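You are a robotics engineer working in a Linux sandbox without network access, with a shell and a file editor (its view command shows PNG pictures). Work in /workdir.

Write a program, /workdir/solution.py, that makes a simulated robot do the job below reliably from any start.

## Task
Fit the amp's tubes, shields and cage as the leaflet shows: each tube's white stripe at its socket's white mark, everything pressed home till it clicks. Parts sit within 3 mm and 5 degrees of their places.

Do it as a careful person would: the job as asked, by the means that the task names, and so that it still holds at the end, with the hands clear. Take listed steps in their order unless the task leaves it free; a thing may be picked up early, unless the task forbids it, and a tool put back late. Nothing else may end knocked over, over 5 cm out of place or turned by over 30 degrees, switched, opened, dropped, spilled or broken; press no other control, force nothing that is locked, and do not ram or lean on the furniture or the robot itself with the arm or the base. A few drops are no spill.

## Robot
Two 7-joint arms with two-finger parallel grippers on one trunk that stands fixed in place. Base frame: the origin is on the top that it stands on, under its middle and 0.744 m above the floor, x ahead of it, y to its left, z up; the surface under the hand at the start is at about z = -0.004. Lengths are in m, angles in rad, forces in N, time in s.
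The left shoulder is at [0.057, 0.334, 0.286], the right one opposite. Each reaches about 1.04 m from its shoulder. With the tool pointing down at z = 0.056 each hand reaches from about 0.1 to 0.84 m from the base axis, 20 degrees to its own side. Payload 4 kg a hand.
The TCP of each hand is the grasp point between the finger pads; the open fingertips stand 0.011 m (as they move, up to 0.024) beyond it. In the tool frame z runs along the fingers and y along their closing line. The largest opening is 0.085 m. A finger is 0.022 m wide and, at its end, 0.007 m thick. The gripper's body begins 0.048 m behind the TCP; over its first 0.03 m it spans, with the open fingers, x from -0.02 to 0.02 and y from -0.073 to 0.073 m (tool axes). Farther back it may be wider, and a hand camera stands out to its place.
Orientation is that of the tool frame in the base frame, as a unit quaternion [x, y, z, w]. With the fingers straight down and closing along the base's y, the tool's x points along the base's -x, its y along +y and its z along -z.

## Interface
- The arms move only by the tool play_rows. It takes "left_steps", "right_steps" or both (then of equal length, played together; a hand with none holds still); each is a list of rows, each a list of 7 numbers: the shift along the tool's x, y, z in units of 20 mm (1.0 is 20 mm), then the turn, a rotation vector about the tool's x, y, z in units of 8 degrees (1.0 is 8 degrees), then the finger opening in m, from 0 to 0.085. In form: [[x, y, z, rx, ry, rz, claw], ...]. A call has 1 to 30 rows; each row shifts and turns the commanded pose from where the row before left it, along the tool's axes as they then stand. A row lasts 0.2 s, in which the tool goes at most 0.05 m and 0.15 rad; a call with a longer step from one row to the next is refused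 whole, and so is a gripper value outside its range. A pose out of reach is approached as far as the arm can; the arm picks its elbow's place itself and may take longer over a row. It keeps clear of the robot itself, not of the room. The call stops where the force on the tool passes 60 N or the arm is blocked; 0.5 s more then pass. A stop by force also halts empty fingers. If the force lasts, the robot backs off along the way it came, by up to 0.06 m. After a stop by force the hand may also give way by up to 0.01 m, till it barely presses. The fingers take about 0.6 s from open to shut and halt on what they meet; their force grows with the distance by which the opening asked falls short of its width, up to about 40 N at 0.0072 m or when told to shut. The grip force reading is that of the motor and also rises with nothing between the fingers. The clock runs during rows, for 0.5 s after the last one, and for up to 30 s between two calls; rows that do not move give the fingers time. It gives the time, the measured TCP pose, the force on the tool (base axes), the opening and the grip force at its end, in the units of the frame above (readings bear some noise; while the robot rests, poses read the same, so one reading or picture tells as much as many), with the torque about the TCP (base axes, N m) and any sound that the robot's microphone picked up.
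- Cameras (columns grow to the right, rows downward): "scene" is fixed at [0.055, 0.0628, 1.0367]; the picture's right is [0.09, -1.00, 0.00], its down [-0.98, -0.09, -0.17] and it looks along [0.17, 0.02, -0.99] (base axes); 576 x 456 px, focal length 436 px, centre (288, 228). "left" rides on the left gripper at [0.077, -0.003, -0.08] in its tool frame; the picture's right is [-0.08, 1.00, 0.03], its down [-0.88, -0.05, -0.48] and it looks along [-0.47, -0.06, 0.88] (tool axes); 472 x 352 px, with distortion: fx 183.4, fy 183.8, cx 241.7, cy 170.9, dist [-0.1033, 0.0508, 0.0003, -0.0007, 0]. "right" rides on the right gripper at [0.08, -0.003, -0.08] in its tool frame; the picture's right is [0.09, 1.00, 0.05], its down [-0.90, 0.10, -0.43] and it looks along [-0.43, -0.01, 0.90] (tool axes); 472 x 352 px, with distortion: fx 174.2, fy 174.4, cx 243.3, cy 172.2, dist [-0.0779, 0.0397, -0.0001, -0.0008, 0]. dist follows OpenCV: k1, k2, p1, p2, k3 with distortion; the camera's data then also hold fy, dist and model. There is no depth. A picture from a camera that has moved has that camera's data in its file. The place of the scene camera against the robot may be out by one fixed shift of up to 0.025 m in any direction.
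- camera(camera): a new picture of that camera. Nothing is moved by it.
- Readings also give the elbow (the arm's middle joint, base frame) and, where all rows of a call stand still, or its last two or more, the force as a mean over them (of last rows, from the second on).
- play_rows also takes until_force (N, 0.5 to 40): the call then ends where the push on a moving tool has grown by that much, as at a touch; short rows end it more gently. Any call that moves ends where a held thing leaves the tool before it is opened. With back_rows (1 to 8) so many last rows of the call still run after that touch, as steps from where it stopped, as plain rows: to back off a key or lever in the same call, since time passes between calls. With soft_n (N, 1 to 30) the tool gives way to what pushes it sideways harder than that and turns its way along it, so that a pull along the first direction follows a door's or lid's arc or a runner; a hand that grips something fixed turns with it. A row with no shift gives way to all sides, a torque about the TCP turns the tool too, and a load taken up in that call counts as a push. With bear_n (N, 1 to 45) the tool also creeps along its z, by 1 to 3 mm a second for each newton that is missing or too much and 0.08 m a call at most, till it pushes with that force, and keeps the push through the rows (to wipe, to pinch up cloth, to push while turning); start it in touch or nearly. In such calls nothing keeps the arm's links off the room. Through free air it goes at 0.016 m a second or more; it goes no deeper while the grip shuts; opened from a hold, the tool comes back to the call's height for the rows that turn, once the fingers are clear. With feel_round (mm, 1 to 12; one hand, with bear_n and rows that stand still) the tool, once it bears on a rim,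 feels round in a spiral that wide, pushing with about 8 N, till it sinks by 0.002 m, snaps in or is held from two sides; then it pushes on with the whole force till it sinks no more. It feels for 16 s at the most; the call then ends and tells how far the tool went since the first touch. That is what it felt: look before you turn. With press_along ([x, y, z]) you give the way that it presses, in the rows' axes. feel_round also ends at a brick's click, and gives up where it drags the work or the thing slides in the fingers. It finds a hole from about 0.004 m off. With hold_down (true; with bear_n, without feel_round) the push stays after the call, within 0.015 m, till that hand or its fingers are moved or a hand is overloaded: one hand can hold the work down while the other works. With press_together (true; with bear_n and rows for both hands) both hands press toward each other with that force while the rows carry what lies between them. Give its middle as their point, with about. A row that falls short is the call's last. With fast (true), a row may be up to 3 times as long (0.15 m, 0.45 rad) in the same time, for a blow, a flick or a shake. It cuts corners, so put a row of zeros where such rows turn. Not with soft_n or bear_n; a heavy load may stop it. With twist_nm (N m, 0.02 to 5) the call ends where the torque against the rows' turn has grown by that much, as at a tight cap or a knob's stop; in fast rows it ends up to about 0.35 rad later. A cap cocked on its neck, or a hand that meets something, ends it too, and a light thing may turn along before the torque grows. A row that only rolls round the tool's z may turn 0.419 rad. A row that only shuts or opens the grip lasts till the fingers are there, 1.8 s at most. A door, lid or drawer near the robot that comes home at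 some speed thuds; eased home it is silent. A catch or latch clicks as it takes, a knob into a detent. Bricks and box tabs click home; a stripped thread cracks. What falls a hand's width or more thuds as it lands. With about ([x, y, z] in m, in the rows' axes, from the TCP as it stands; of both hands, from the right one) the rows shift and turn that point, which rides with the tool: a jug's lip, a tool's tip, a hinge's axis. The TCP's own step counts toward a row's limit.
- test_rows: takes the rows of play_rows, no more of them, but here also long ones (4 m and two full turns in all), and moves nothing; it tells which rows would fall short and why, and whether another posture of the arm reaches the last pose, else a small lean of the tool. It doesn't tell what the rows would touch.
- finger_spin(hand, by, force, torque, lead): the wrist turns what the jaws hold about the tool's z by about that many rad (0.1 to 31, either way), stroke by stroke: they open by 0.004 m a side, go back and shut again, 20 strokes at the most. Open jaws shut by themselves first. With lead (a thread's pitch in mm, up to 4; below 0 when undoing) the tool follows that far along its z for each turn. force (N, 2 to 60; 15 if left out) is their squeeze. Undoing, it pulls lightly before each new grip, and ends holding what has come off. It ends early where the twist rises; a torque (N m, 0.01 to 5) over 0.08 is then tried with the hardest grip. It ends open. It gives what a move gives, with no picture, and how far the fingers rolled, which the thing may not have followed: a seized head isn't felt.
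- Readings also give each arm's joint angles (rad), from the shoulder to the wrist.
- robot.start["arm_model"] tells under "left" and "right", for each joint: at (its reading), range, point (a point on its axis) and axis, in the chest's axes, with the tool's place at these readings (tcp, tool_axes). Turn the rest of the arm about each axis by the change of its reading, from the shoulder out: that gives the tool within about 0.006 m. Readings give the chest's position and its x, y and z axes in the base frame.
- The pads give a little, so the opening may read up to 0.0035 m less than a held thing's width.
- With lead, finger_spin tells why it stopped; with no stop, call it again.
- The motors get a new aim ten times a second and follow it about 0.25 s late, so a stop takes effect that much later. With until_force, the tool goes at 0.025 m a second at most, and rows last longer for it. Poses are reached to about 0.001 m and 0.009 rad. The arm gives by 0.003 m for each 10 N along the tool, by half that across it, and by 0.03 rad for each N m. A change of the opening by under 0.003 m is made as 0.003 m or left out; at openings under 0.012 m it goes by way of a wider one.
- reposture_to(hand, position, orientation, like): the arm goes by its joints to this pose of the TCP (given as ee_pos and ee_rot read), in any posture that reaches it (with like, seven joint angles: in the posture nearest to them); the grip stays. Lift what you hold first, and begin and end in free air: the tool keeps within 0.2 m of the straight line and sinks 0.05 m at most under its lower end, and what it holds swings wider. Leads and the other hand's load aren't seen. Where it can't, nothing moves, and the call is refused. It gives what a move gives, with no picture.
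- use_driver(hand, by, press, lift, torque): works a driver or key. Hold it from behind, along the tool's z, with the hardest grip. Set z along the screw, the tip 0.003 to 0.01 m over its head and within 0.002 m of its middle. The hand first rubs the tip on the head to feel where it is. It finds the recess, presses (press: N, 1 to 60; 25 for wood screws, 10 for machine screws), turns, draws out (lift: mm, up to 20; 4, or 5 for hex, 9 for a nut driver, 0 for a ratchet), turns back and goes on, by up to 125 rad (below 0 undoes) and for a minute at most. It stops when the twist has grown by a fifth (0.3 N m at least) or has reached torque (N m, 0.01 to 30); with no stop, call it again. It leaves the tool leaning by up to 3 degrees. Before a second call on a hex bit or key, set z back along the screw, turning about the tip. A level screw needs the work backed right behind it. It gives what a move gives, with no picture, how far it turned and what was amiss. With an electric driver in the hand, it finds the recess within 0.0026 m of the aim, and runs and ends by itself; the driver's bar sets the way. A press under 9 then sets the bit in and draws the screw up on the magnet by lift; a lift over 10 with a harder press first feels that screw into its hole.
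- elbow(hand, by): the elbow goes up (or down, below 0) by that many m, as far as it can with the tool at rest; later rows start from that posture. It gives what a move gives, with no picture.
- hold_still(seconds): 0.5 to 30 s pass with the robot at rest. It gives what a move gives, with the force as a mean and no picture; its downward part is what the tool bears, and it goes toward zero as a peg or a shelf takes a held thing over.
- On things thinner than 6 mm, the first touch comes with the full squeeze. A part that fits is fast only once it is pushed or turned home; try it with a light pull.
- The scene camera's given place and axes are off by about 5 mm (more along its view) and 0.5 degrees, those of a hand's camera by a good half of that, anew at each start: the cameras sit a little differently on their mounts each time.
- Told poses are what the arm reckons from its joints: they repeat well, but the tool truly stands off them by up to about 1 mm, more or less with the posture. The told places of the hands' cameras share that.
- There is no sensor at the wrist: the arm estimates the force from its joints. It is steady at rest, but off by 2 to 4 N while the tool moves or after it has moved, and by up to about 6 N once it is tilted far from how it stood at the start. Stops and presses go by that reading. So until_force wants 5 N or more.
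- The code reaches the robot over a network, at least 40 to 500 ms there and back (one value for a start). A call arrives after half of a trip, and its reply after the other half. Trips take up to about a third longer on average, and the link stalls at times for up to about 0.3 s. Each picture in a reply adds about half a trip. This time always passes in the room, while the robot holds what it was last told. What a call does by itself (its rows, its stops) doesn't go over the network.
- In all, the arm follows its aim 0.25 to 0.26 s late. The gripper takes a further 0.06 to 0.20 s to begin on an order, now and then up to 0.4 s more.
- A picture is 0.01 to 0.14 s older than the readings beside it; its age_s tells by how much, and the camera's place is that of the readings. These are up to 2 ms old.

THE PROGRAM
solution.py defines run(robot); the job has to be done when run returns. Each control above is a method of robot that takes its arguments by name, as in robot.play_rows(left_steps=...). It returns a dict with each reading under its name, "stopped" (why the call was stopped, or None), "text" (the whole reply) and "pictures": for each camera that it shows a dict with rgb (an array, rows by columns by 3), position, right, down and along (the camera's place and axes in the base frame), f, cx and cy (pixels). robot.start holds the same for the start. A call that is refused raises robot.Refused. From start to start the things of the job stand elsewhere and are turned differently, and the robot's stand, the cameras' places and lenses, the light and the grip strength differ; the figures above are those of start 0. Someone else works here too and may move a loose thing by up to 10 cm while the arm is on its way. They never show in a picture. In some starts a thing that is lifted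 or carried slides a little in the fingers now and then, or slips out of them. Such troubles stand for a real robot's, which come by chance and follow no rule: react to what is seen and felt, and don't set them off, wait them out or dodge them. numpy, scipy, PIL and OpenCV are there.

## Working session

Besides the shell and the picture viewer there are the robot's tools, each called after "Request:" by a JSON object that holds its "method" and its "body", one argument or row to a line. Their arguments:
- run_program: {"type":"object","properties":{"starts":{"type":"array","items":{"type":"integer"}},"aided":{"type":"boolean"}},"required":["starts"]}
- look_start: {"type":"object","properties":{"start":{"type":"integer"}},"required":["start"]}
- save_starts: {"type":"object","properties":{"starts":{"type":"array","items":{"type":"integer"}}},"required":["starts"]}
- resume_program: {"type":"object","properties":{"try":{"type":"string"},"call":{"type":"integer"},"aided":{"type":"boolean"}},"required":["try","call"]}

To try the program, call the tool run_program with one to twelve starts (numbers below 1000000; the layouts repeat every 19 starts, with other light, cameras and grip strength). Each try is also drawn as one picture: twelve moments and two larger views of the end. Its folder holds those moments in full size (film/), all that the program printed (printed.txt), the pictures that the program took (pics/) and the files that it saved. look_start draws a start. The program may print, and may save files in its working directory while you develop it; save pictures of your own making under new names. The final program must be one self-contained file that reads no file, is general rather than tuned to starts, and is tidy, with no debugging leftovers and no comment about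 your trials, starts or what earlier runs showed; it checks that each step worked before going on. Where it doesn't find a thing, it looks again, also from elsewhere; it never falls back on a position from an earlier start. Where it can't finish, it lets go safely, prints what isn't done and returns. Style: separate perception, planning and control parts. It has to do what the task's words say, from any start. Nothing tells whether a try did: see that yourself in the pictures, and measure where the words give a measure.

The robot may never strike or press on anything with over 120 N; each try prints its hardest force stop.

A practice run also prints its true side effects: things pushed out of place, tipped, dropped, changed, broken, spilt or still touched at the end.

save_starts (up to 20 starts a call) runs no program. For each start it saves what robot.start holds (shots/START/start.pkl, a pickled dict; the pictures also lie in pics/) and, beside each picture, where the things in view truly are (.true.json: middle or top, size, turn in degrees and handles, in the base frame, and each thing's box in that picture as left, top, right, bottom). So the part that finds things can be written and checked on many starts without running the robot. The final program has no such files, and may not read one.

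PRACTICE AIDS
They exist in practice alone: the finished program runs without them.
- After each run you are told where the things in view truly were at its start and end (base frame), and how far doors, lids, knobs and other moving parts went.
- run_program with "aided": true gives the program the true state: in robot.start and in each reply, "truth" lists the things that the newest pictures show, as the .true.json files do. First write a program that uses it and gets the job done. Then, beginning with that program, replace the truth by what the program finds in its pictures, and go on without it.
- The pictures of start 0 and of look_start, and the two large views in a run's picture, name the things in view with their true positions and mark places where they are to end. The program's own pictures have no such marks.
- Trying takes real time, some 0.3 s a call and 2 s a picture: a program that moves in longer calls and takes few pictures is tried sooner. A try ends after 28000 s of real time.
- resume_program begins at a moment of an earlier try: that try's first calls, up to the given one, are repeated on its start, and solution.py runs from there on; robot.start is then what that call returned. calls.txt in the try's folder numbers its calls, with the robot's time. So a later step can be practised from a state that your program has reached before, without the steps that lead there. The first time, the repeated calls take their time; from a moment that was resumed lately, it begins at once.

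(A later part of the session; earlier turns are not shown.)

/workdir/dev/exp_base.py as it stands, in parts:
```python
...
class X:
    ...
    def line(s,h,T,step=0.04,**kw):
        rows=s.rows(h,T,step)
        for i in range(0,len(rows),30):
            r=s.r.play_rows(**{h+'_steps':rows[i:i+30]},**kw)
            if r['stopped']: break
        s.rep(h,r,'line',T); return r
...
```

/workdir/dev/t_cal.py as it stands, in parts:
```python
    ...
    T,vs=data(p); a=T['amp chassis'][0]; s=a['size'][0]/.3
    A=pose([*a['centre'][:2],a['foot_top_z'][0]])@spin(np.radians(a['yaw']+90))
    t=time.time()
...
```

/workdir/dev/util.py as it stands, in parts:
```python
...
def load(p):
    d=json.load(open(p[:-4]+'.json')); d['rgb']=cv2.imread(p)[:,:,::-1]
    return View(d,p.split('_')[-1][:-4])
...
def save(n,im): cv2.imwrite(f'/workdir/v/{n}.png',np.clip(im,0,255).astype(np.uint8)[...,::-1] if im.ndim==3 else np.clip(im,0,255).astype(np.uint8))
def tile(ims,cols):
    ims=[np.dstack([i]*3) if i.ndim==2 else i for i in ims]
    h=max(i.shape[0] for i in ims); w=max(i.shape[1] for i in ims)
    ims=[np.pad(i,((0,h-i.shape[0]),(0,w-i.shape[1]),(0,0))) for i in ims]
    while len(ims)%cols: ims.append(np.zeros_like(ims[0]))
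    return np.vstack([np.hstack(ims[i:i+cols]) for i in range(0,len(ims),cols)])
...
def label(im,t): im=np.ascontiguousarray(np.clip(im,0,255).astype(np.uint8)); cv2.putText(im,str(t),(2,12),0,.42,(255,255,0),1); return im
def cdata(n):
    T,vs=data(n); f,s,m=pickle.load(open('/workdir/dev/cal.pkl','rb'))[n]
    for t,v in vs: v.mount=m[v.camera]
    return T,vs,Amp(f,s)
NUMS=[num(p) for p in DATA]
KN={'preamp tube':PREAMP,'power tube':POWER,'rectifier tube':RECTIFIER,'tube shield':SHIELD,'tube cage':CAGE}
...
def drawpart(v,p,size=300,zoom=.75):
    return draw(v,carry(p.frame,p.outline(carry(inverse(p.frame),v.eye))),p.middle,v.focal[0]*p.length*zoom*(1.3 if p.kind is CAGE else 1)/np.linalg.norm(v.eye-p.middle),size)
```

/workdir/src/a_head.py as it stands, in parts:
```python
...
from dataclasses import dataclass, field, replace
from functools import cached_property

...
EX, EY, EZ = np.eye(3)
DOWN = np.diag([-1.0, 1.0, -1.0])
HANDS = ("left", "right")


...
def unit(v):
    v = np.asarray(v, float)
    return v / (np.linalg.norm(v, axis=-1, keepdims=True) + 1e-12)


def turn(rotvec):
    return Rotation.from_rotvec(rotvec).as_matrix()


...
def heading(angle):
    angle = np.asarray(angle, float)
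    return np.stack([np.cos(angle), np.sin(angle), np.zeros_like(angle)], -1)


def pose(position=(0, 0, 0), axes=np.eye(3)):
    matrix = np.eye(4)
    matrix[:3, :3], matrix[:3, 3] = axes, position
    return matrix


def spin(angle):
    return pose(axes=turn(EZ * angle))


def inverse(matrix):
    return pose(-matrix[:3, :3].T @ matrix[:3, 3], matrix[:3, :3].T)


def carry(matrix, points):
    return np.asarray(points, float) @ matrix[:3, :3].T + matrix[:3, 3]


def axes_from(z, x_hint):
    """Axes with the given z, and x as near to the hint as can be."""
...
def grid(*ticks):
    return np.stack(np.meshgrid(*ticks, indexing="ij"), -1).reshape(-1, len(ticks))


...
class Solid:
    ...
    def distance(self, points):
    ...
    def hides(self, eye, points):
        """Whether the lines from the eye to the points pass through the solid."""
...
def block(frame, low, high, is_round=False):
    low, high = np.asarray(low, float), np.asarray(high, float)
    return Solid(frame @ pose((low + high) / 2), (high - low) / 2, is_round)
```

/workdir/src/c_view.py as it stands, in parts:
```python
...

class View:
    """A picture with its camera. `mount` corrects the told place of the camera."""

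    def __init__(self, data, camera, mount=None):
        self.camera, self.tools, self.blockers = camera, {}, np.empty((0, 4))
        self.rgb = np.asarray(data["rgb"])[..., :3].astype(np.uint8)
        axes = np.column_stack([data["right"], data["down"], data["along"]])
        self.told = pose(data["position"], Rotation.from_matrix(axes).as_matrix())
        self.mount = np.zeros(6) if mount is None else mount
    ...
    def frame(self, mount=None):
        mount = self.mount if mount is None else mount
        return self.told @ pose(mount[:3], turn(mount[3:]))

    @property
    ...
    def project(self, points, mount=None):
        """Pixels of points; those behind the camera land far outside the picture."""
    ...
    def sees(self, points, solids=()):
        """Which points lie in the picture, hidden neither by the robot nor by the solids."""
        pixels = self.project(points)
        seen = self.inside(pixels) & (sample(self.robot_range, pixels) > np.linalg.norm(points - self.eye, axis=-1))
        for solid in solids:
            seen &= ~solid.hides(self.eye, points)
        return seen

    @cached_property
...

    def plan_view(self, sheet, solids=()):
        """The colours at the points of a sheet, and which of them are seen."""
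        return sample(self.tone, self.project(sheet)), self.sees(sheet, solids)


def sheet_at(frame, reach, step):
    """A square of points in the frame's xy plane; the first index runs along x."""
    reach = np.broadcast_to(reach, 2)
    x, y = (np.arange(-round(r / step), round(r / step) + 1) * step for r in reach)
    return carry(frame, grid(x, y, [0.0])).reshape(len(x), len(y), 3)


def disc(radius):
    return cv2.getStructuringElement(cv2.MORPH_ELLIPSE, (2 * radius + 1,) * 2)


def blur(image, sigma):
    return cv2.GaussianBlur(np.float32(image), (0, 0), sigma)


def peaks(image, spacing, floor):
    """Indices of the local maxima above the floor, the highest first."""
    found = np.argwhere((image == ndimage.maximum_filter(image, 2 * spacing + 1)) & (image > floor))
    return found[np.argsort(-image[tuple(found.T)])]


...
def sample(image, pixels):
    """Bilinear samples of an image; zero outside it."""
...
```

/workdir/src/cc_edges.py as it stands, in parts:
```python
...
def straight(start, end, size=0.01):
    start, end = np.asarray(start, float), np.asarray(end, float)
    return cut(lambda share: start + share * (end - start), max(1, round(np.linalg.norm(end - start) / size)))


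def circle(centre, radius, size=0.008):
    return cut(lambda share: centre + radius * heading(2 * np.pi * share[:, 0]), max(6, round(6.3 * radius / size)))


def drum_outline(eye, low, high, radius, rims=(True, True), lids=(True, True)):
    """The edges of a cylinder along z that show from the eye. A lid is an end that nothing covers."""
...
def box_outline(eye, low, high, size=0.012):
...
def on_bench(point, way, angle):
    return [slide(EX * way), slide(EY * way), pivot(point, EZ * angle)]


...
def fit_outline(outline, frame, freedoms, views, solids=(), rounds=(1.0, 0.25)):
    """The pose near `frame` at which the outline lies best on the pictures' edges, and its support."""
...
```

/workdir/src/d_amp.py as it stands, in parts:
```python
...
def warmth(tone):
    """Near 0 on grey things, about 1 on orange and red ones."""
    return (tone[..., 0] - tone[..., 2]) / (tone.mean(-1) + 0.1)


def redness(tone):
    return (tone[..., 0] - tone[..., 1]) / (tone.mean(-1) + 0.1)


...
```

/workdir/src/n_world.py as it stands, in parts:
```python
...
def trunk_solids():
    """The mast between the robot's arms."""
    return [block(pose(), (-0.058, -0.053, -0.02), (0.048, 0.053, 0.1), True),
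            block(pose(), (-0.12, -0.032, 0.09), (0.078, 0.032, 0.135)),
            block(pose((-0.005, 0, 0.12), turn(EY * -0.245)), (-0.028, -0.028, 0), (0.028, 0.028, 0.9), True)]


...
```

View /workdir/v/a.png

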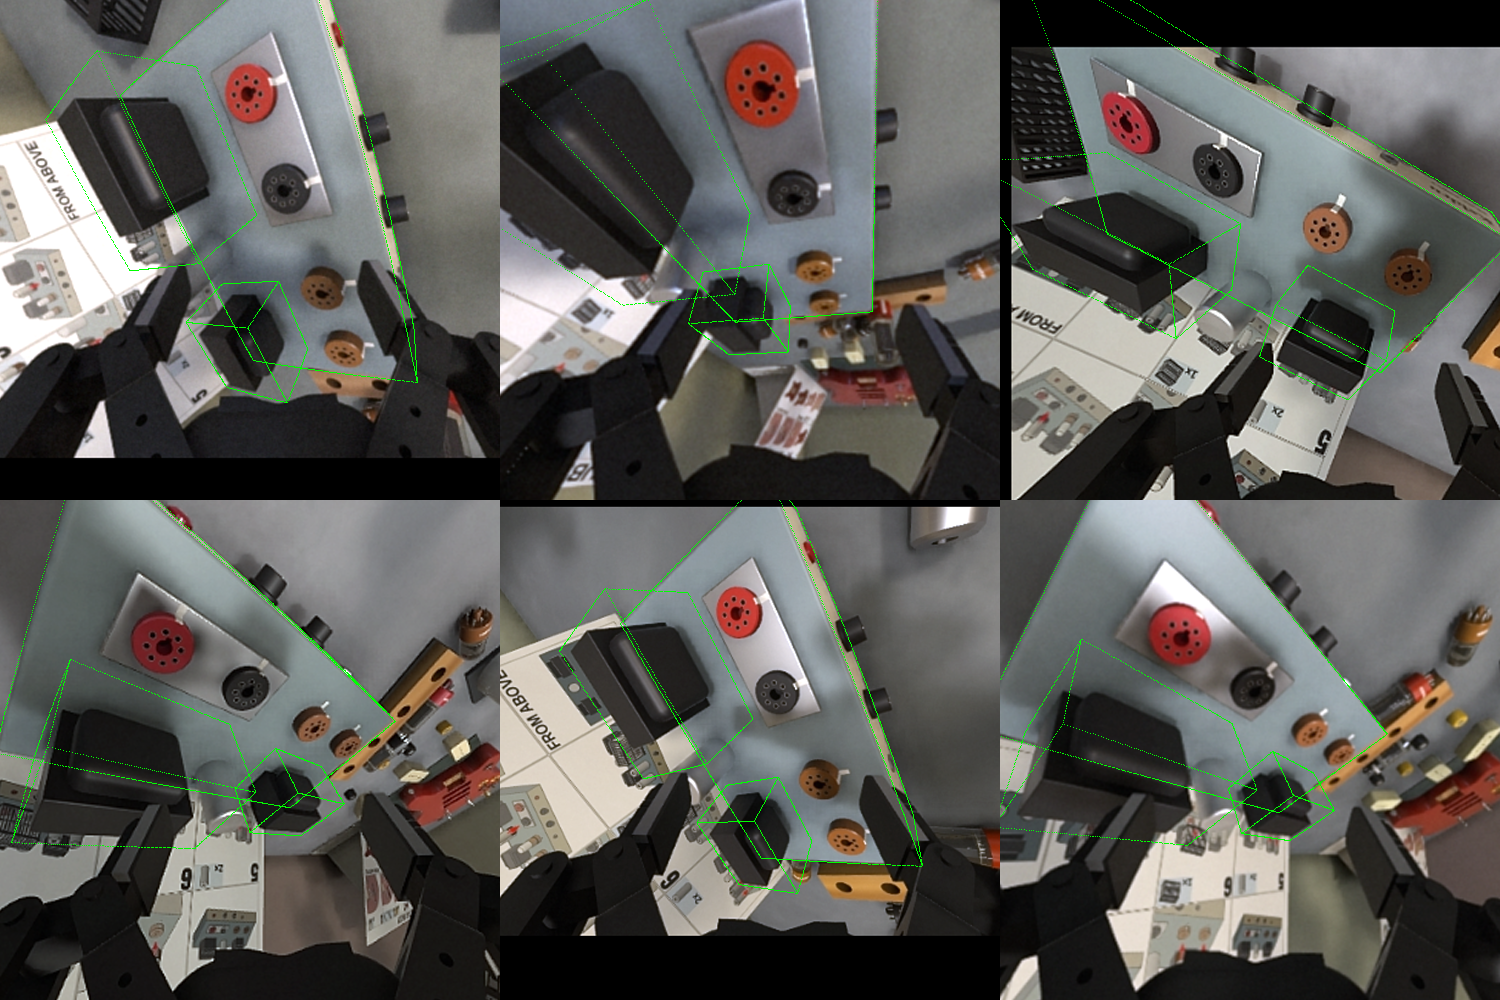

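```bash
cd /workdir && cat > src/b_kit.py <<'E'
# ======================================================================================
# The kit. Sizes are nominal; one common scale is measured on the amp.
# ======================================================================================

# The amp's frame lies on the bench under its row of sockets: x to its back, y to its left.
# The sockets' marks face its front.
SOCKET_Y = np.array([0.108, 0.045, -0.035, -0.095])
SOCKET_TOP, SOCKET_RADIUS, PIN_CIRCLE = 0.0754, 0.0155, 0.0088
CHASSIS = np.array([(-0.05, -0.15, 0.009), (0.12, 0.15, 0.062)])
TRANSFORMERS = np.array([(0.045, -0.125, 0.062), (0.115, 0.125, 0.13)])
CONTROLS = np.array([(-0.066, -0.135, 0.018), (-0.05, 0.05, 0.052)])
PLATE = np.array([(-0.023, -0.119, 0.062), (0.023, -0.011, 0.066)])

HOLDER = np.array([(-0.119, -0.0245, 0.003), (0.119, 0.0245, 0.022)])
HOLDER_PAD = np.array([(-0.12, -0.03, 0.0), (0.12, 0.03, 0.003)])
HOLDER_HOLES = [(x, 0, 0.01) for x in (-0.09, -0.03, 0.03, 0.09)]
PAGE_WIDTH, PAGE_HEIGHT, PAGE_LEAN = 0.412, 0.285, 0.42

PINS, BASE_TOP = 0.012, 0.033
CAGE_BAR = 0.0585


@dataclass
class Amp:
    frame: np.ndarray
    scale: float

    @property
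    def bench(self):
        return self.frame[2, 3]

    def point(self, local):
        return carry(self.frame, self.scale * np.asarray(local, float))

    def socket(self, index):
        return self.point([0, SOCKET_Y[index], SOCKET_TOP])

    def nudged(self, change):
        """Shifted by x, y, z, turned about the vertical and scaled."""
        return Amp(pose(change[:3]) @ self.frame @ spin(change[3]), self.scale + change[4])

    def solids(self):
        return [block(self.frame, *self.scale * box) for box in (CHASSIS * [(1, 1, 0), (1, 1, 1)], TRANSFORMERS, CONTROLS)]


@dataclass(frozen=True)
class Kind:
    """A sort of part. Its frame lies at its foot, with z toward its top; seated, it has the amp's axes."""
    name: str
    length: float
    radius: float
    top_radius: float
    is_tube: bool = False
    half_width: float = 0.0


PREAMP = Kind("preamp tube", 0.0715, 0.0142, 0.0132, True)
POWER = Kind("power tube", 0.0895, 0.0155, 0.0145, True)
RECTIFIER = Kind("rectifier", 0.0965, 0.016, 0.0151, True)
SHIELD = Kind("shield", 0.077, 0.0185, 0.0185)
CAGE = Kind("cage", 0.106, 0.0265, 0.0265, half_width=0.058)


@dataclass(eq=False)
class Part:
    kind: Kind
    scale: float
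    frame: np.ndarray
    score: float = 0.0

    @property
    def length(self):
        return self.kind.length * self.scale

    @property
    def radius(self):
        return self.kind.radius * self.scale

    @property
    def axis(self):
        return self.frame[:3, 2]

    @property
    def middle(self):
        return carry(self.frame, EZ * self.length / 2)

    @property
    def corners(self):
        side = max(self.radius, self.kind.half_width * self.scale)
        return np.array([(-self.radius, -side, 0), (self.radius, side, self.length)])

    def point(self, local):
        return carry(self.frame, self.scale * np.asarray(local, float))

    def moved(self, matrix):
        return replace(self, frame=matrix @ self.frame)

    def flipped(self):
        """The same place, with top and foot exchanged."""
        return replace(self, frame=self.frame @ pose(EZ * self.length, np.diag([1.0, -1.0, -1.0])))

    def solid(self):
        return block(self.frame, *self.corners, self.kind is not CAGE)
E
cat > src/e_parts.py <<'E'
# ======================================================================================
# Perception: the parts
# ======================================================================================

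def ramp(value, zero, one):
    return np.clip((value - zero) / (one - zero), 0, 1)


def hues(tone):
    """Brightness, red over green and green over blue."""
    logs = np.log(tone + 0.02)
    return tone.mean(-1), logs[..., 0] - logs[..., 1], logs[..., 1] - logs[..., 2]


def greyness(tone):
    _, red, yellow = hues(tone)
    return ramp(np.hypot(red, yellow), 0.38, 0.2)


def colour_match(kind, tone):
    """From 0 to 1: how well colours suit a tube's base, a shield's flanks or the cage."""
    level, red, yellow = hues(tone)
    if kind is PREAMP:
        return ramp(red, 0.15, 0.32) * ramp(red, 0.9, 0.7) * ramp(yellow, 0, 0.15) * ramp(level, 2.0, 1.5)
    if kind is RECTIFIER:
        return ramp(red, 0.6, 0.85)
    if kind is SHIELD:
        return greyness(tone) * ramp(level, 1.9, 1.4) * ramp(level, 0.25, 0.45)
    return greyness(tone) * ramp(level, 0.75, 0.45)


def part_outline(part, eye):
    kind, scale = part.kind, part.scale
    if kind is CAGE:
        return box_outline(eye, *part.corners)
    if kind is SHIELD:
        return drum_outline(eye, 0, part.length, part.radius)
    return scale * np.vstack([
        drum_outline(eye / scale, PINS, BASE_TOP, kind.radius, lids=(True, False)),
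        drum_outline(eye / scale, BASE_TOP + 0.003, kind.length - 0.012, kind.top_radius, rims=(False, False))])


def fit_part(part, freedoms, views, solids=(), rounds=(1.0, 0.25)):
    frame, support = fit_outline(partial(part_outline, part), part.frame, freedoms, views, solids, rounds)
    return replace(part, frame=frame, score=support)


def near_side(part, view, radius, angles, heights):
    """Points on a cylinder round the part's axis, at angles from the side that faces the camera."""
    eye = carry(inverse(part.frame), view.eye)
    places = grid(np.arctan2(eye[1], eye[0]) + np.radians(angles), heights)
    return part.point(radius * heading(places[:, 0]) + places[:, 1:] * EZ)


def likeness(part, views, solids=()):
    """From 0 to 1: how well the colours seen at the part's place suit it."""
    kind, body, glass = part.kind, [[0.0]], [[1.0]]
    for view in views:
        if kind is CAGE:
            points = part.point(grid([0], np.linspace(-0.05, 0.05, 7), np.linspace(0.005, 0.1, 7)))
        elif abs(unit(view.eye - part.middle) @ part.axis) > 0.94:
            continue
        elif kind is SHIELD:
            points = near_side(part, view, kind.radius, (-55, 55), np.linspace(0.01, 0.067, 6))
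        else:
            points = near_side(part, view, kind.radius, (-45, -20, 20, 45), (0.0155, 0.027, 0.03))
            inner = near_side(part, view, 0.004, (-50, 0, 50), np.linspace(0.045, kind.length - 0.008, 5))
            tone = view.colours(inner, solids)
            glass.append(greyness(tone) * ramp(tone.mean(-1), 1.15, 0.8))
        body.append(colour_match(kind, view.colours(points, solids)))
    return float(np.concatenate(body).mean() * np.sqrt(np.concatenate(glass).mean()))


def top_evidence(part, views, solids=()):
    """Above zero if a shield's or the cage's top is where its frame has it, below if at its foot."""
    def closedness(trial):
        found = []
        for view in views:
            eye = carry(inverse(trial.frame), view.eye)
            if trial.kind is SHIELD and unit(eye - EZ * trial.length)[2] > 0.25:
                lid = view.colours(trial.point(circle(EZ * SHIELD.length, 0.011).reshape(-1, 3)), solids)
                if len(lid) > 20:
                    found.append(np.log(np.percentile(lid.mean(-1), 35)))
            elif trial.kind is CAGE and abs(unit(eye - EZ * trial.length / 2)[0]) > 0.45:
                bar = trial.point(grid([np.sign(eye[0]) * CAGE.radius], np.linspace(-0.05, 0.05, 100),
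                                       CAGE_BAR + np.linspace(-0.0012, 0.0012, 5)))
                if view.sees(bar, solids).all():
                    along = np.log(view.colours(bar).reshape(100, -1).mean(1))
                    found.append(np.log(np.std(along - ndimage.gaussian_filter1d(along, 5)) + 0.005))
        return np.mean(found) if found else None

    top, foot = closedness(part), closedness(part.flipped())
    return (np.log(0.5) if top is None else top) - (np.log(0.5) if foot is None else foot)


def resting(kind, amp, place, axes):
    """A part with the given axes that rests on the bench with its middle over a place."""
    part = Part(kind, amp.scale, pose(axes=axes))
    height = np.abs(axes[2]) @ np.diff(part.corners, axis=0)[0] / 2
    return part.moved(pose(np.append(place[:2], amp.bench + height) - part.middle))


def lying_poses(kind, amp, place):
    sides = (EZ,) if kind is not CAGE else (EZ, None)
    return [resting(kind, amp, place, axes_from(axis, np.cross(axis, EZ) if side is None else side))
            for axis in heading(np.radians(np.arange(0, 360 if kind.is_tube else 180, 20))) for side in sides]


def standing_poses(kind, amp, place):
    return [resting(kind, amp, place, turn(EZ * angle))
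            for angle in np.radians(np.arange(0, 180 if kind is CAGE else 1, 20))]


def nearest_views(views, point, solids, count):
    seeing = [view for view in views if view.sees(point[None], solids)[0]]
    return sorted(seeing, key=lambda view: np.linalg.norm(view.eye - point) / view.focal[0])[:count]


def best_fit(guesses, views, solids, way):
    """The guess that fits edges and colours best, once each has settled on the bench."""
    def settle(part, share):
        spins = part.kind is CAGE or abs(part.axis[2]) < 0.5
        part = fit_part(part, on_bench(part.middle, way, 0.2)[:2 + spins], views, solids, (share,))
        return replace(part, score=part.score * np.sqrt(likeness(part, views, solids)))

    if len(guesses) > 9 and guesses[0].kind.is_tube:
        guesses = sorted(guesses, key=lambda part: -likeness(part, views[:2], solids))[:10]
    return settle(max((settle(part, 1.0) for part in guesses), key=lambda part: part.score), 0.4)
E
cat > src/f_bench.py <<'E'
# ======================================================================================
# Perception: what lies on the bench
# ======================================================================================

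FOUND = 0.3


class Map:
    """A plan of part of the bench at one height, each spot taken from the views most above it."""

    STEP = 0.0015

    def __init__(self, views, centre, reach, solids):
        self.sheet = sheet_at(pose(centre), reach, self.STEP)
        total, weight = np.zeros(self.sheet.shape, np.float32), np.zeros(self.sheet.shape[:2], np.float32)
        for view in views:
            steep = unit(view.eye - self.sheet)[..., 2]
            near = steep > 0.7
            tone, seen = view.plan_view(self.sheet[near], solids)
            share = seen * steep[near] ** 12 / (view.eye[2] - centre[2]) ** 4
            total[near] += tone * share[:, None]
            weight[near] += share
        self.seen = weight > 0
        self.tone = np.where(self.seen[..., None], total / np.maximum(weight, 1e-9)[..., None], np.float32(1))

    def outside(self, solids, margin):
        free = self.seen.copy()
        for solid in solids:
            free[free] = solid.distance(self.sheet[free]) > margin
        return free

    def spots(self, image, size, floor, count):
        """Where the image, averaged over a size, is highest."""
        cells = peaks(blur(image, size / self.STEP), int(2 * size / self.STEP), floor)[:count]
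        return [self.sheet[tuple(cell)] for cell in cells]

    def busyness(self):
        level = np.log(self.tone.mean(-1) + 0.1)
        return np.minimum(np.abs(blur(level, 1) - blur(level, 3)), 0.1) * cv2.erode(np.uint8(self.seen), disc(5))


def find_leaflet(views, amp):
    """The leaflet that leans behind the amp, as a solid."""
    def outline(_):
        corners = PAGE_WIDTH / 2 * np.outer([1, -1, -1, 1, 1], EY) + PAGE_HEIGHT * np.outer([0, 0, 1, 1, 0], EZ)
        return np.vstack([straight(a, b, 0.025) for a, b in zip(corners, corners[1:])])

    def fit(frame, rounds):
        foot = frame[:3, 3]
        grow = 0.06 * (pose(-foot) - np.diag([0, 0, 0, 1]))
        return fit_outline(outline, frame, on_bench(foot, 0.022, 0.09) + [grow], views, amp.solids()[:2], rounds)

    views = nearest_views(views, amp.point([0.2, 0, 0.12]), (), 6)
    guesses = [amp.frame @ pose((0.12 * amp.scale + x, y, 0)) @ spin(angle) @ pose(axes=turn(EY * PAGE_LEAN))
               for x, y, angle in grid((0.025, 0.065), np.arange(-0.16, 0.17, 0.04), (-0.16, 0, 0.16))]
    fits = sorted((fit(guess, (1.0,)) for guess in guesses), key=lambda f: -f[1])
    frame, support = max((fit(frame, (0.6, 0.3, 0.1)) for frame, _ in fits[:4]), key=lambda f: f[1])
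    size = np.linalg.norm(frame[:3, 0])
    DEBUG["leaflet"] = support  # DEV
    if support < 0.45:
        return None
    return block(pose(frame[:3, 3], frame[:3, :3] / size), (-0.002, -size * PAGE_WIDTH / 2 - 0.002, 0),
                 (0.16, size * PAGE_WIDTH / 2 + 0.002, size * PAGE_HEIGHT + 0.005))


def find_holder(plan, views, amp, solids):
    """The pose of the wooden tube holder, or None."""
    wood = ramp(warmth(plan.tone), 0.15, 0.35) * ramp(plan.tone.mean(-1), 1.9, 1.5) * ramp(redness(plan.tone), 0.8, 0.5)
    local, guesses = sheet_at(pose(), 0.14, plan.STEP), []
    for angle in np.radians(np.arange(0, 180, 10)):
        footprint = np.float32(block(spin(angle), *amp.scale * HOLDER).distance(local + 0.01 * EZ) < 0)
        cover = cv2.filter2D(np.float32(wood), -1, footprint / footprint.sum(), borderType=cv2.BORDER_CONSTANT)
        place = plan.sheet[np.unravel_index(cover.argmax(), cover.shape)]
        guesses.append((cover.max(), pose((*place[:2], amp.bench)) @ spin(angle)))
    cover, frame = max(guesses, key=lambda guess: guess[0])
    frame, support = fit_holder(frame, nearest_views(views, frame[:3, 3] + 0.02 * EZ, solids, 6), amp, solids, 0.025)
    DEBUG["holder"] = cover, support  # DEV
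    return frame if cover > 0.3 and support > 0.35 else None


def fit_holder(frame, views, amp, solids, way):
    return fit_outline(lambda eye: box_outline(eye, *amp.scale * HOLDER), frame,
                       on_bench(frame[:3, 3], way, 5 * way), views, solids, (1.0, 0.4, 0.15))


@dataclass
class Bench:
    """All that is known to stand and lie about."""
    amp: Amp
    leaflet: Solid
    holder: np.ndarray = None
    loose: list = field(default_factory=list)
    seated: list = field(default_factory=list)
    clutter: list = field(default_factory=list)

    def screens(self):
        """The large solids, which hide things from the cameras."""
        return self.amp.solids()[:2] + [self.leaflet] + trunk_solids() + [part.solid() for part in self.seated]

    def holder_solids(self):
        return [] if self.holder is None else [block(self.holder, *self.amp.scale * box) for box in (HOLDER, HOLDER_PAD)]

    def solids(self, without=None):
        parts = [part.solid() for part in self.loose + self.seated if part is not without]
        return self.amp.solids() + [self.leaflet] + trunk_solids() + self.holder_solids() + parts + self.clutter

    def candidates(self, kind, plan, high_plan, views):
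        """Fits of one kind of part wherever the plans hint at one."""
        amp, screens = self.amp, self.screens() + self.holder_solids()[:1]
        free = plan.outside(self.screens() + self.holder_solids(), 0.004)
        if kind.is_tube:
            spots = plan.spots(colour_match(kind, plan.tone) * ramp(plan.tone.mean(-1), 1.3 if kind is POWER else 9, 0.2) * free, 0.006, 0.25, 10)
            trials = [(lying_poses(kind, amp, spot), 0.007) for spot in spots]
            for guesses, _ in trials:
                guesses[:] = [part.moved(pose(part.middle - part.point(EZ * (PINS + BASE_TOP) / 2))) for part in guesses]
            if self.holder is not None:
                trials += [([Part(kind, amp.scale, self.holder @ pose(amp.scale * np.array(hole)))], 0.004)
                           for hole in HOLDER_HOLES]
        elif kind is SHIELD:
            trials = [(lying_poses(kind, amp, spot), 0.018)
                      for spot in plan.spots(plan.busyness() * greyness(plan.tone) * free, 0.016, 0.006, 14)]
            busy = high_plan.busyness() * greyness(high_plan.tone) * free
            trials += [(standing_poses(kind, amp, spot), 0.015) for spot in high_plan.spots(busy, 0.01, 0.015, 24)]
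        else:
            trials = [(lying_poses(kind, amp, spot) + standing_poses(kind, amp, spot), 0.022)
                      for spot in plan.spots(colour_match(kind, plan.tone) * free, 0.028, 0.35, 3)]
        for guesses, way in trials:
            seeing = nearest_views(views, np.mean([part.middle for part in guesses], axis=0), screens, 5)
            if len(seeing) > 1:
                yield best_fit(guesses, seeing, screens, way)

    def survey(self, views, wanted, centre=(0.32, 0), reach=(0.34, 0.58)):
        """Finds the holder, the wanted parts and whatever else lies about."""
        plan, high_plan = (Map(views, (*centre, self.amp.bench + height * self.amp.scale), reach, self.screens())
                           for height in (0.016, SHIELD.length))
        self.holder = find_holder(plan, views, self.amp, self.screens())
        found = [part for kind in set(wanted) for part in self.candidates(kind, plan, high_plan, views)]
        wanted, self.loose = list(wanted), []
        DEBUG["found"], DEBUG["plan"] = found, plan  # DEV
        for part in sorted(found, key=lambda part: -part.score):
            apart = all(known.solid().distance(part.middle) > 0.005 for known in self.loose)
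            if part.score > FOUND and part.kind in wanted and apart:
                wanted.remove(part.kind)
                self.loose.append(part)
E
python3 - <<'E'
s=open('src/a_head.py').read()
s=s.replace("import cached_property","import cached_property, partial").replace('HANDS = ("left", "right")','HANDS = ("left", "right")\nDEBUG = {}  # DEV')
open('src/a_head.py','w').write(s)
s=open('src/c_view.py').read()
s=s.replace('''    def plan_view(''','''    def colours(self, points, solids=()):
        """The colours at those of the points that are seen."""
        return sample(self.tone, self.project(points[self.sees(points, solids)]))

    def plan_view(''')
s=s.replace('''        for solid in solids:
            seen &= ~solid.hides(self.eye, points)
        return seen
''','''        if len(solids) and seen.any():
            low, high = points[seen].min(0), points[seen].max(0)
            shares = np.linspace(0, 1, 12)
            path = self.eye + shares[:, None] * ((low + high) / 2 - self.eye)
            cone = shares * np.linalg.norm(high - low) / 2 + np.linalg.norm(path[1] - path[0]) / 2
            for solid in solids:
                if (solid.distance(path) < cone).any():
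                    seen[seen] = ~solid.hides(self.eye, points[seen])
        return seen
''')
s=s.replace('''        mount = self.mount if mount is None else mount
        return self.told @ pose(mount[:3], turn(mount[3:]))
''','''        return self.told @ mount_pose(*(self.mount if mount is None else mount))
''')
s=s.replace('''class View:''','''@lru_cache(64)
def mount_pose(*values):
    return pose(values[:3], turn(values[3:]))


class View:''')
open('src/c_view.py','w').write(s)
s=open('src/a_head.py').read()
s=s.replace("cached_property, partial","cached_property, lru_cache, partial")
open('src/a_head.py','w').write(s)
E
sed -i 's/p.outline(carry/part_outline(p,carry/' dev/util.py
cat > dev/t_sur.py <<'E'
from util import *
import time
from multiprocessing import Pool
cv2.setNumThreads(1)
W=[PREAMP,PREAMP,POWER,RECTIFIER,SHIELD,SHIELD,CAGE]
def one(n):
    T,vs,amp=cdata(n); V=[v for t,v in vs[:2]]+[v for t,v in vs if t=='survey']; t0=time.time()
    L=find_leaflet(V,amp); l=T['leaflet'][0]; t1=time.time()
    if L is None: return n,f'{n} no leaflet {DEBUG["leaflet"]}',None
    foot=carry(L.frame,L.half*[-1,0,-1]); e=carry(inverse(pose(l['centre'])@spin(np.radians(l['yaw']+90))),foot)
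    s=f"{n} leaf {DEBUG['leaflet']:.2f} {(e[0]+l['size'][1]/2)*1e3:.0f} {e[1]*1e3:.0f} {(L.half[1]*2-.004-l['size'][0])*1e3:.0f}"
    b=Bench(amp,L); b.survey(V,W)
    s+=f" hold {np.round(DEBUG['holder'],2)} {np.linalg.norm(b.holder[:2,3]-T['tube holder'][0]['centre'][:2])*1e3 if b.holder is not None else -1:.0f} |"
    for name,k in KN.items():
        C=np.array([t['centre'] for t in T[name]]); F=[(np.linalg.norm(C-p.middle,axis=1),p) for p in DEBUG['found'] if p.kind is k]
        s+=' '+k.name[:3]+' '+','.join('%.2f'%max([0]+[p.score for d,p in F if d[i]<.006]) for i in range(len(C)))+'/%.2f'%max([0]+[p.score for d,p in F if d.min()>.02])
        s+=''.join('!' for d,p in F if p in b.loose and d.min()>.006)
    return n,s+f' {t1-t0:.0f}s {time.time()-t1:.0f}s',(L.frame,L.half,b.holder,[(p.kind.name,p.frame,p.score) for p in b.loose])
if __name__=='__main__':
    out=pickle.load(open('sur.pkl','rb')) if os.path.exists('sur.pkl') else {}
    with Pool(2) as P:
        for n,s,o in P.imap(one,list(map(int,sys.argv[1:])) or NUMS): print(s,flush=True); out[n]=o
    pickle.dump(out,open('sur.pkl','wb'))
E
cd dev; export OMP_NUM_THREADS=1 OPENBLAS_NUM_THREADS=1; time python3 t_sur.py
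```

```text
0 no leaflet 0.0
1 leaf 0.85 -2 19 41 hold [0.95 0.66] 0 | pre 0.65,0.68/0.18 pow 0.00/0.44! rec 0.55/0.28 shi 0.59,0.51/0.44 cag 0.65/0.21 1s 8s
2 no leaflet 0.0
3 no leaflet 0.0
4 leaf 0.67 -2 -1 3 hold [0.93 0.71] 1 | pre 0.65,0.69/0.40 pow 0.00/0.42! rec 0.46/0.27 shi 0.45,0.44/0.34 cag 0.59/0.30 1s 8s
5 leaf 0.92 -1 -68 -2 hold [0.98 0.58] 848 | pre 0.68,0.68/0.26 pow 0.00/0.42! rec 0.65/0.00 shi 0.52,0.55/0.48 cag 0.55/0.12 0s 9s
6 leaf 0.70 -1 -1 3 hold [0.95 0.8 ] 1 | pre 0.62,0.69/0.27 pow 0.00/0.51! rec 0.64/0.37 shi 0.48,0.60/0.48! cag 0.61/0.33 1s 10s
7 leaf 0.80 -1 102 -15 hold [0.88 0.68] 1 | pre 0.59,0.53/0.45 pow 0.19/0.43! rec 0.56/0.28 shi 0.58,0.52/0.49 cag 0.00/0.24! 1s 9s
8 leaf 0.77 1 9 -15 hold [0.94 0.69] 1 | pre 0.66,0.65/0.57 pow 0.13/0.55! rec 0.61/0.35 shi 0.53,0.58/0.46 cag 0.63/0.34 1s 8s
9 leaf 0.83 0 102 10 hold [0.97 0.7 ] 0 | pre 0.49,0.47/0.35 pow 0.00/0.53! rec 0.00/0.36! shi 0.51,0.56/0.39 cag 0.68/0.25 1s 8s
10 leaf 0.77 -1 -4 -1 hold [0.95 0.67] 2 | pre 0.65,0.69/0.23 pow 0.00/0.57! rec 0.00/0.21! shi 0.69,0.51/0.44 cag 0.66/0.28 1s 8s
11 leaf 0.94 0 -40 -25 hold [0.96 0.61] 2 | pre 0.63,0.43/0.17 pow 0.58/0.50 rec 0.63/0.01 shi 0.51,0.48/0.39 cag 0.61/0.22 0s 8s
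12 no leaflet 0.0
13 leaf 0.71 -1 7 -15 hold [1.   0.29] -1 | pre 0.52,0.00/0.37! pow 0.00/0.42! rec 0.00/0.00 shi 0.41,0.33/0.39! cag 0.00/0.28 1s 7s
14 leaf 0.77 -17 -0 34 hold [0.91 0.64] 1 | pre 0.42,0.61/0.48! pow 0.09/0.54! rec 0.00/0.36! shi 0.54,0.53/0.39 cag 0.59/0.30 1s 10s
15 leaf 0.86 -1 2 -24 hold [0.94 0.79] 1 | pre 0.69,0.75/0.41 pow 0.00/0.56! rec 0.67/0.05 shi 0.60,0.59/0.48 cag 0.66/0.00 1s 7s
16 leaf 0.79 -1 3 -6 hold [0.96 0.7 ] 2 | pre 0.65,0.68/0.41 pow 0.00/0.53! rec 0.58/0.04 shi 0.64,0.73/0.47 cag 0.70/0.14 1s 9s
17 leaf 0.95 -0 1 5 hold [0.97 0.71] 1 | pre 0.69,0.66/0.35 pow 0.00/0.53! rec 0.59/0.28 shi 0.59,0.66/0.44 cag 0.63/0.24 1s 9s
18 leaf 0.85 -1 -11 21 hold [0.94 0.73] 1 | pre 0.61,0.00/0.52! pow 0.04/0.46! rec 0.54/0.04 shi 0.54,0.59/0.38 cag 0.00/0.42! 1s 8s
20 leaf 0.71 47 -16 12 hold [0.95 0.69] 2 | pre 0.55,0.00/0.34! pow 0.00/0.47! rec 0.56/0.34 shi 0.58/0.56! cag 0.66/0.31 0s 9s
22 no leaflet 0.0
28 leaf 0.84 0 -0 -1 hold [0.98 0.71] 0 | pre 0.56,0.58/0.34 pow 0.00/0.46! rec 0.46/0.01 shi 0.54,0.54/0.38 cag 0.00/0.31! 1s 8s
real	1m21.456s
user	2m32.733s
sys	0m1.457s
```

```bash
cd /workdir/dev && sed -i '1i import os; os.environ["OMP_NUM_THREADS"]=os.environ["OPENBLAS_NUM_THREADS"]="1"' util.py && cat >> util.py <<'E'
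WANT=[PREAMP,PREAMP,POWER,RECTIFIER,SHIELD,SHIELD,CAGE]
def true_leaflet(T):
    t=T['leaflet'][0]; k=t['size'][0]/.412; L=pose([*t['centre'][:2],t['foot_top_z'][0]])@spin(np.radians(t['yaw']+90))
    return block(L@pose([-.095*k,0,0],turn(EY*.42)),(-.002,-.208*k,0),(.16,.208*k,.29*k))
def drawplan(plan,parts,solids=(),k=1):
    im=cv2.resize(np.clip(plan.tone*110,0,255).astype(np.uint8)[::-1,::-1],None,fx=k,fy=k,interpolation=cv2.INTER_CUBIC)
    px=lambda p:tuple(np.rint((((plan.sheet[-1,-1]-p)/plan.STEP)[[1,0]]+.5)*k-.5).astype(int).tolist())
    for p in parts:
        cv2.line(im,px(p.frame[:3,3]),px(p.frame[:3,3]+p.axis*p.length),(0,255,0)); cv2.circle(im,px(p.frame[:3,3]),2,(0,255,0))
        cv2.putText(im,f'{p.kind.name[:3]}{p.score*100:.0f}',px(p.middle),0,.35,(255,255,0))
    for s in solids:
        c=carry(s.frame,heading(np.arange(0,6.3,.3))*s.half[0]) if s.is_round else carry(s.frame,np.array([(1,1,0),(1,-1,0),(-1,-1,0),(-1,1,0)])*s.half)
        cv2.polylines(im,[np.array([px(q) for q in c])],True,(0,255,255))
    return im
E
cat > m11.py <<'E'
from util import *
ims=[]
for n in map(int,sys.argv[1:]):
    T,vs,amp=cdata(n); V=[v for t,v in vs[:2]]+[v for t,v in vs if t=='survey']
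    b=Bench(amp,true_leaflet(T)); b.survey(V,WANT)
    ims.append(label(drawplan(DEBUG['plan'],[p for p in DEBUG['found'] if p.score>.33]),n))
save('a',tile(ims,2))
E
python3 m11.py 7 9 10 13 8 6
```

```text
(no output)
```

View /workdir/v/a.png

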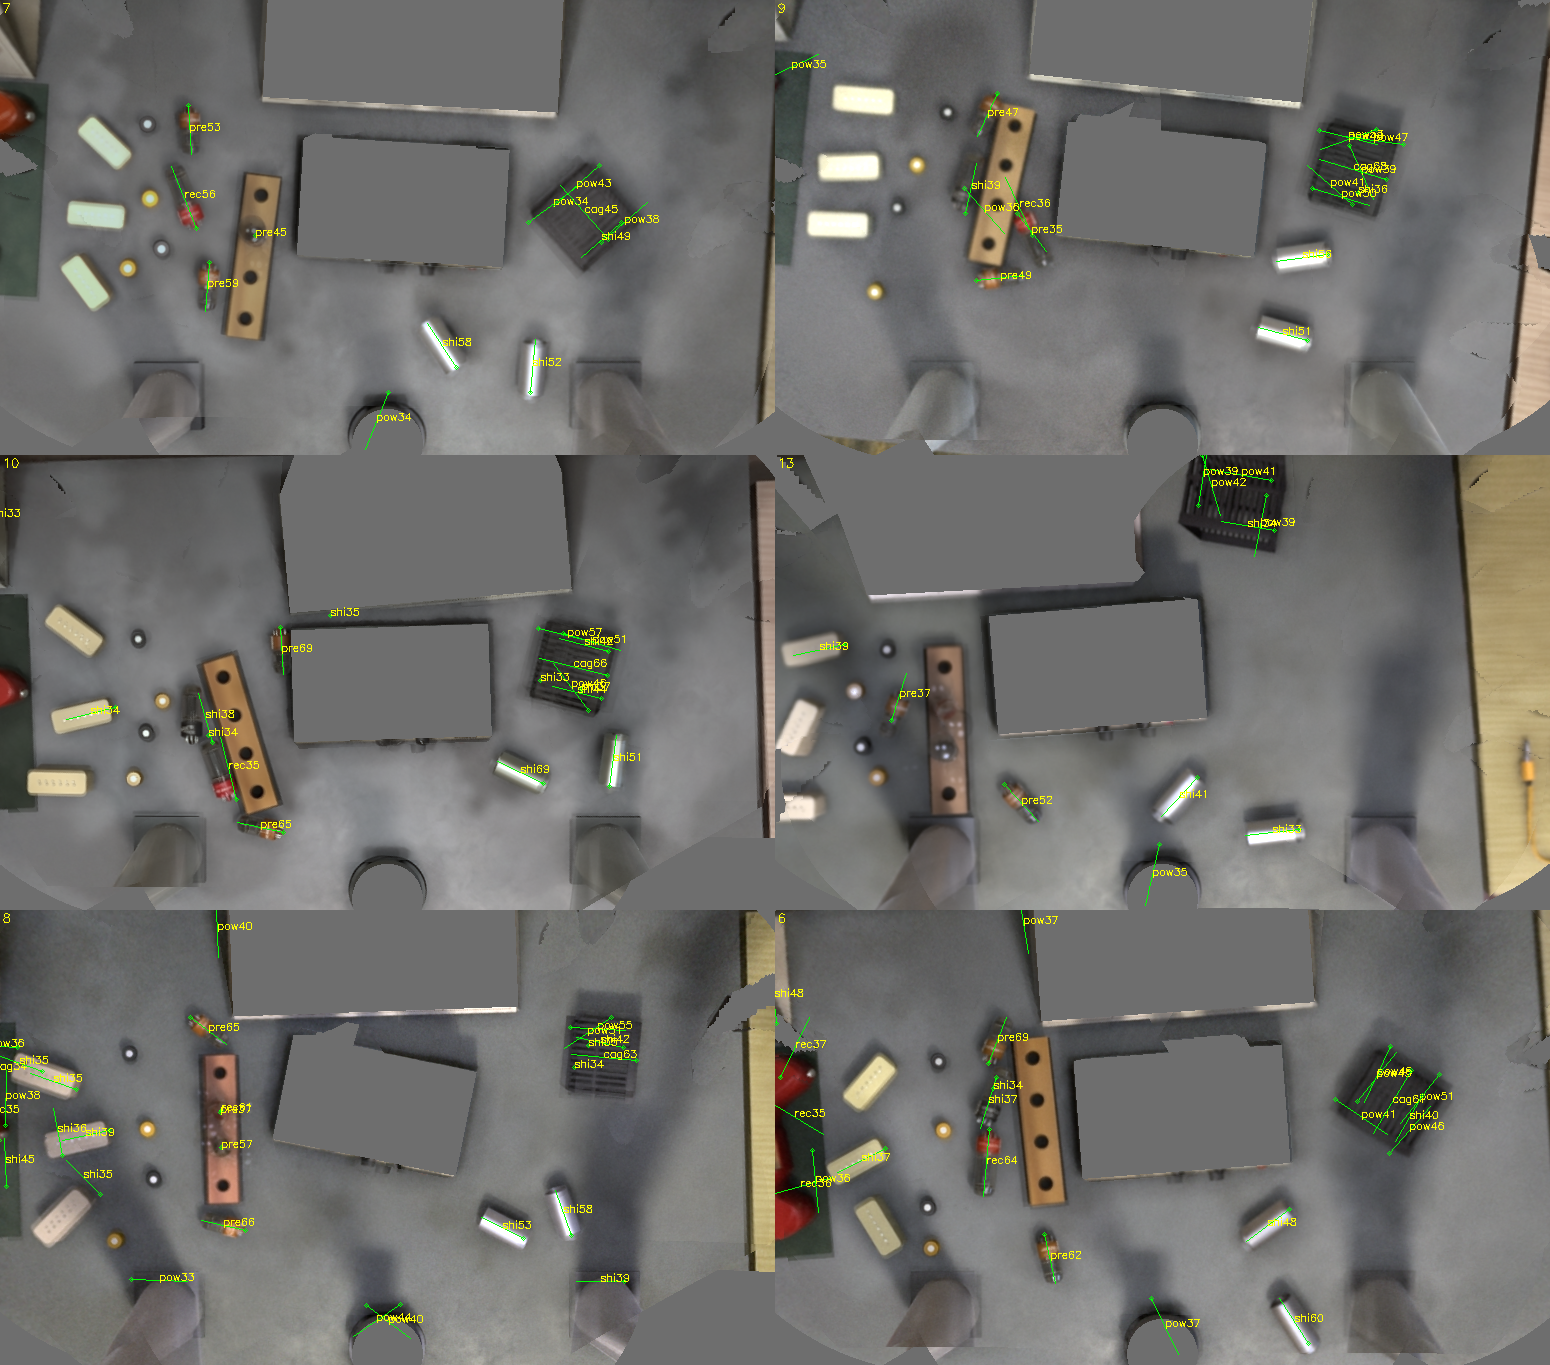

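```bash
cd /workdir/dev && cat > m12.py <<'E'
from util import *
ims=[]
F=pickle.load(open('fits.pkl','rb'))
for n,name,i in ((7,'power tube',0),(8,'power tube',0),(13,'rectifier tube',0),(13,'preamp tube',1),(9,'rectifier tube',0)):
    T,vs,amp=cdata(n); V=[v for t,v in vs if t=='survey']; t=T[name][i]
    p=Part(KN[name],amp.scale,F.get((n,name,i),pose([*t['centre'][:2],t['foot_top_z'][0]])))
    V=nearest_views(V,p.middle,amp.solids(),5); print(t,amp.bench,likeness(p,V),fit_part(p,on_bench(p.middle,.004,.1),V).score,V[0].focal)
    for v in V+[[v for g,v in vs if g==f'{name}{i}'][1]]: ims.append(drawpart(v,p,240))
save('a',tile(ims,6))
E
python3 m12.py
```

```text
{'name': 'power tube', 'centre': [0.307, 0.197, 0.048], 'size': [0.033, 0.033, 0.092], 'yaw': -11.0, 'tilt': 0, 'foot_top_z': [0.002, 0.094]} -0.009183452403495971 0.09696755804856845 0.6736943087062597 [197.1 195.7]
{'name': 'power tube', 'centre': [0.304, 0.248, 0.05], 'size': [0.03, 0.03, 0.084], 'yaw': -11.0, 'tilt': 0, 'foot_top_z': [0.008, 0.091]} -0.001728987832263034 0.04064214406917652 0.7269809336728776 [150.9 151.8]
{'name': 'rectifier tube', 'centre': [0.28, 0.325, 0.054], 'size': [0.035, 0.035, 0.101], 'yaw': -3.0, 'tilt': 0, 'foot_top_z': [0.003, 0.104]} -0.007768939668032264 0.24891628061426868 0.5652769605163716 [157.6 156.9]
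{'name': 'preamp tube', 'centre': [0.273, 0.403, 0.008], 'size': [0.031, 0.031, 0.075], 'yaw': -123.0, 'tilt': 92, 'foot_top_z': [-0.011, 0.026]} -0.007768939668032264 0.6042584851822326 0.5655500023326825 [157.6 156.9]
{'name': 'rectifier tube', 'centre': [0.304, 0.194, 0.014], 'size': [0.033, 0.033, 0.096], 'yaw': 116.0, 'tilt': 91, 'foot_top_z': [-0.01, 0.038]} -0.0015932577883585443 0.7223459387678879 0.5217826227929256 [167.1 166.7]
```

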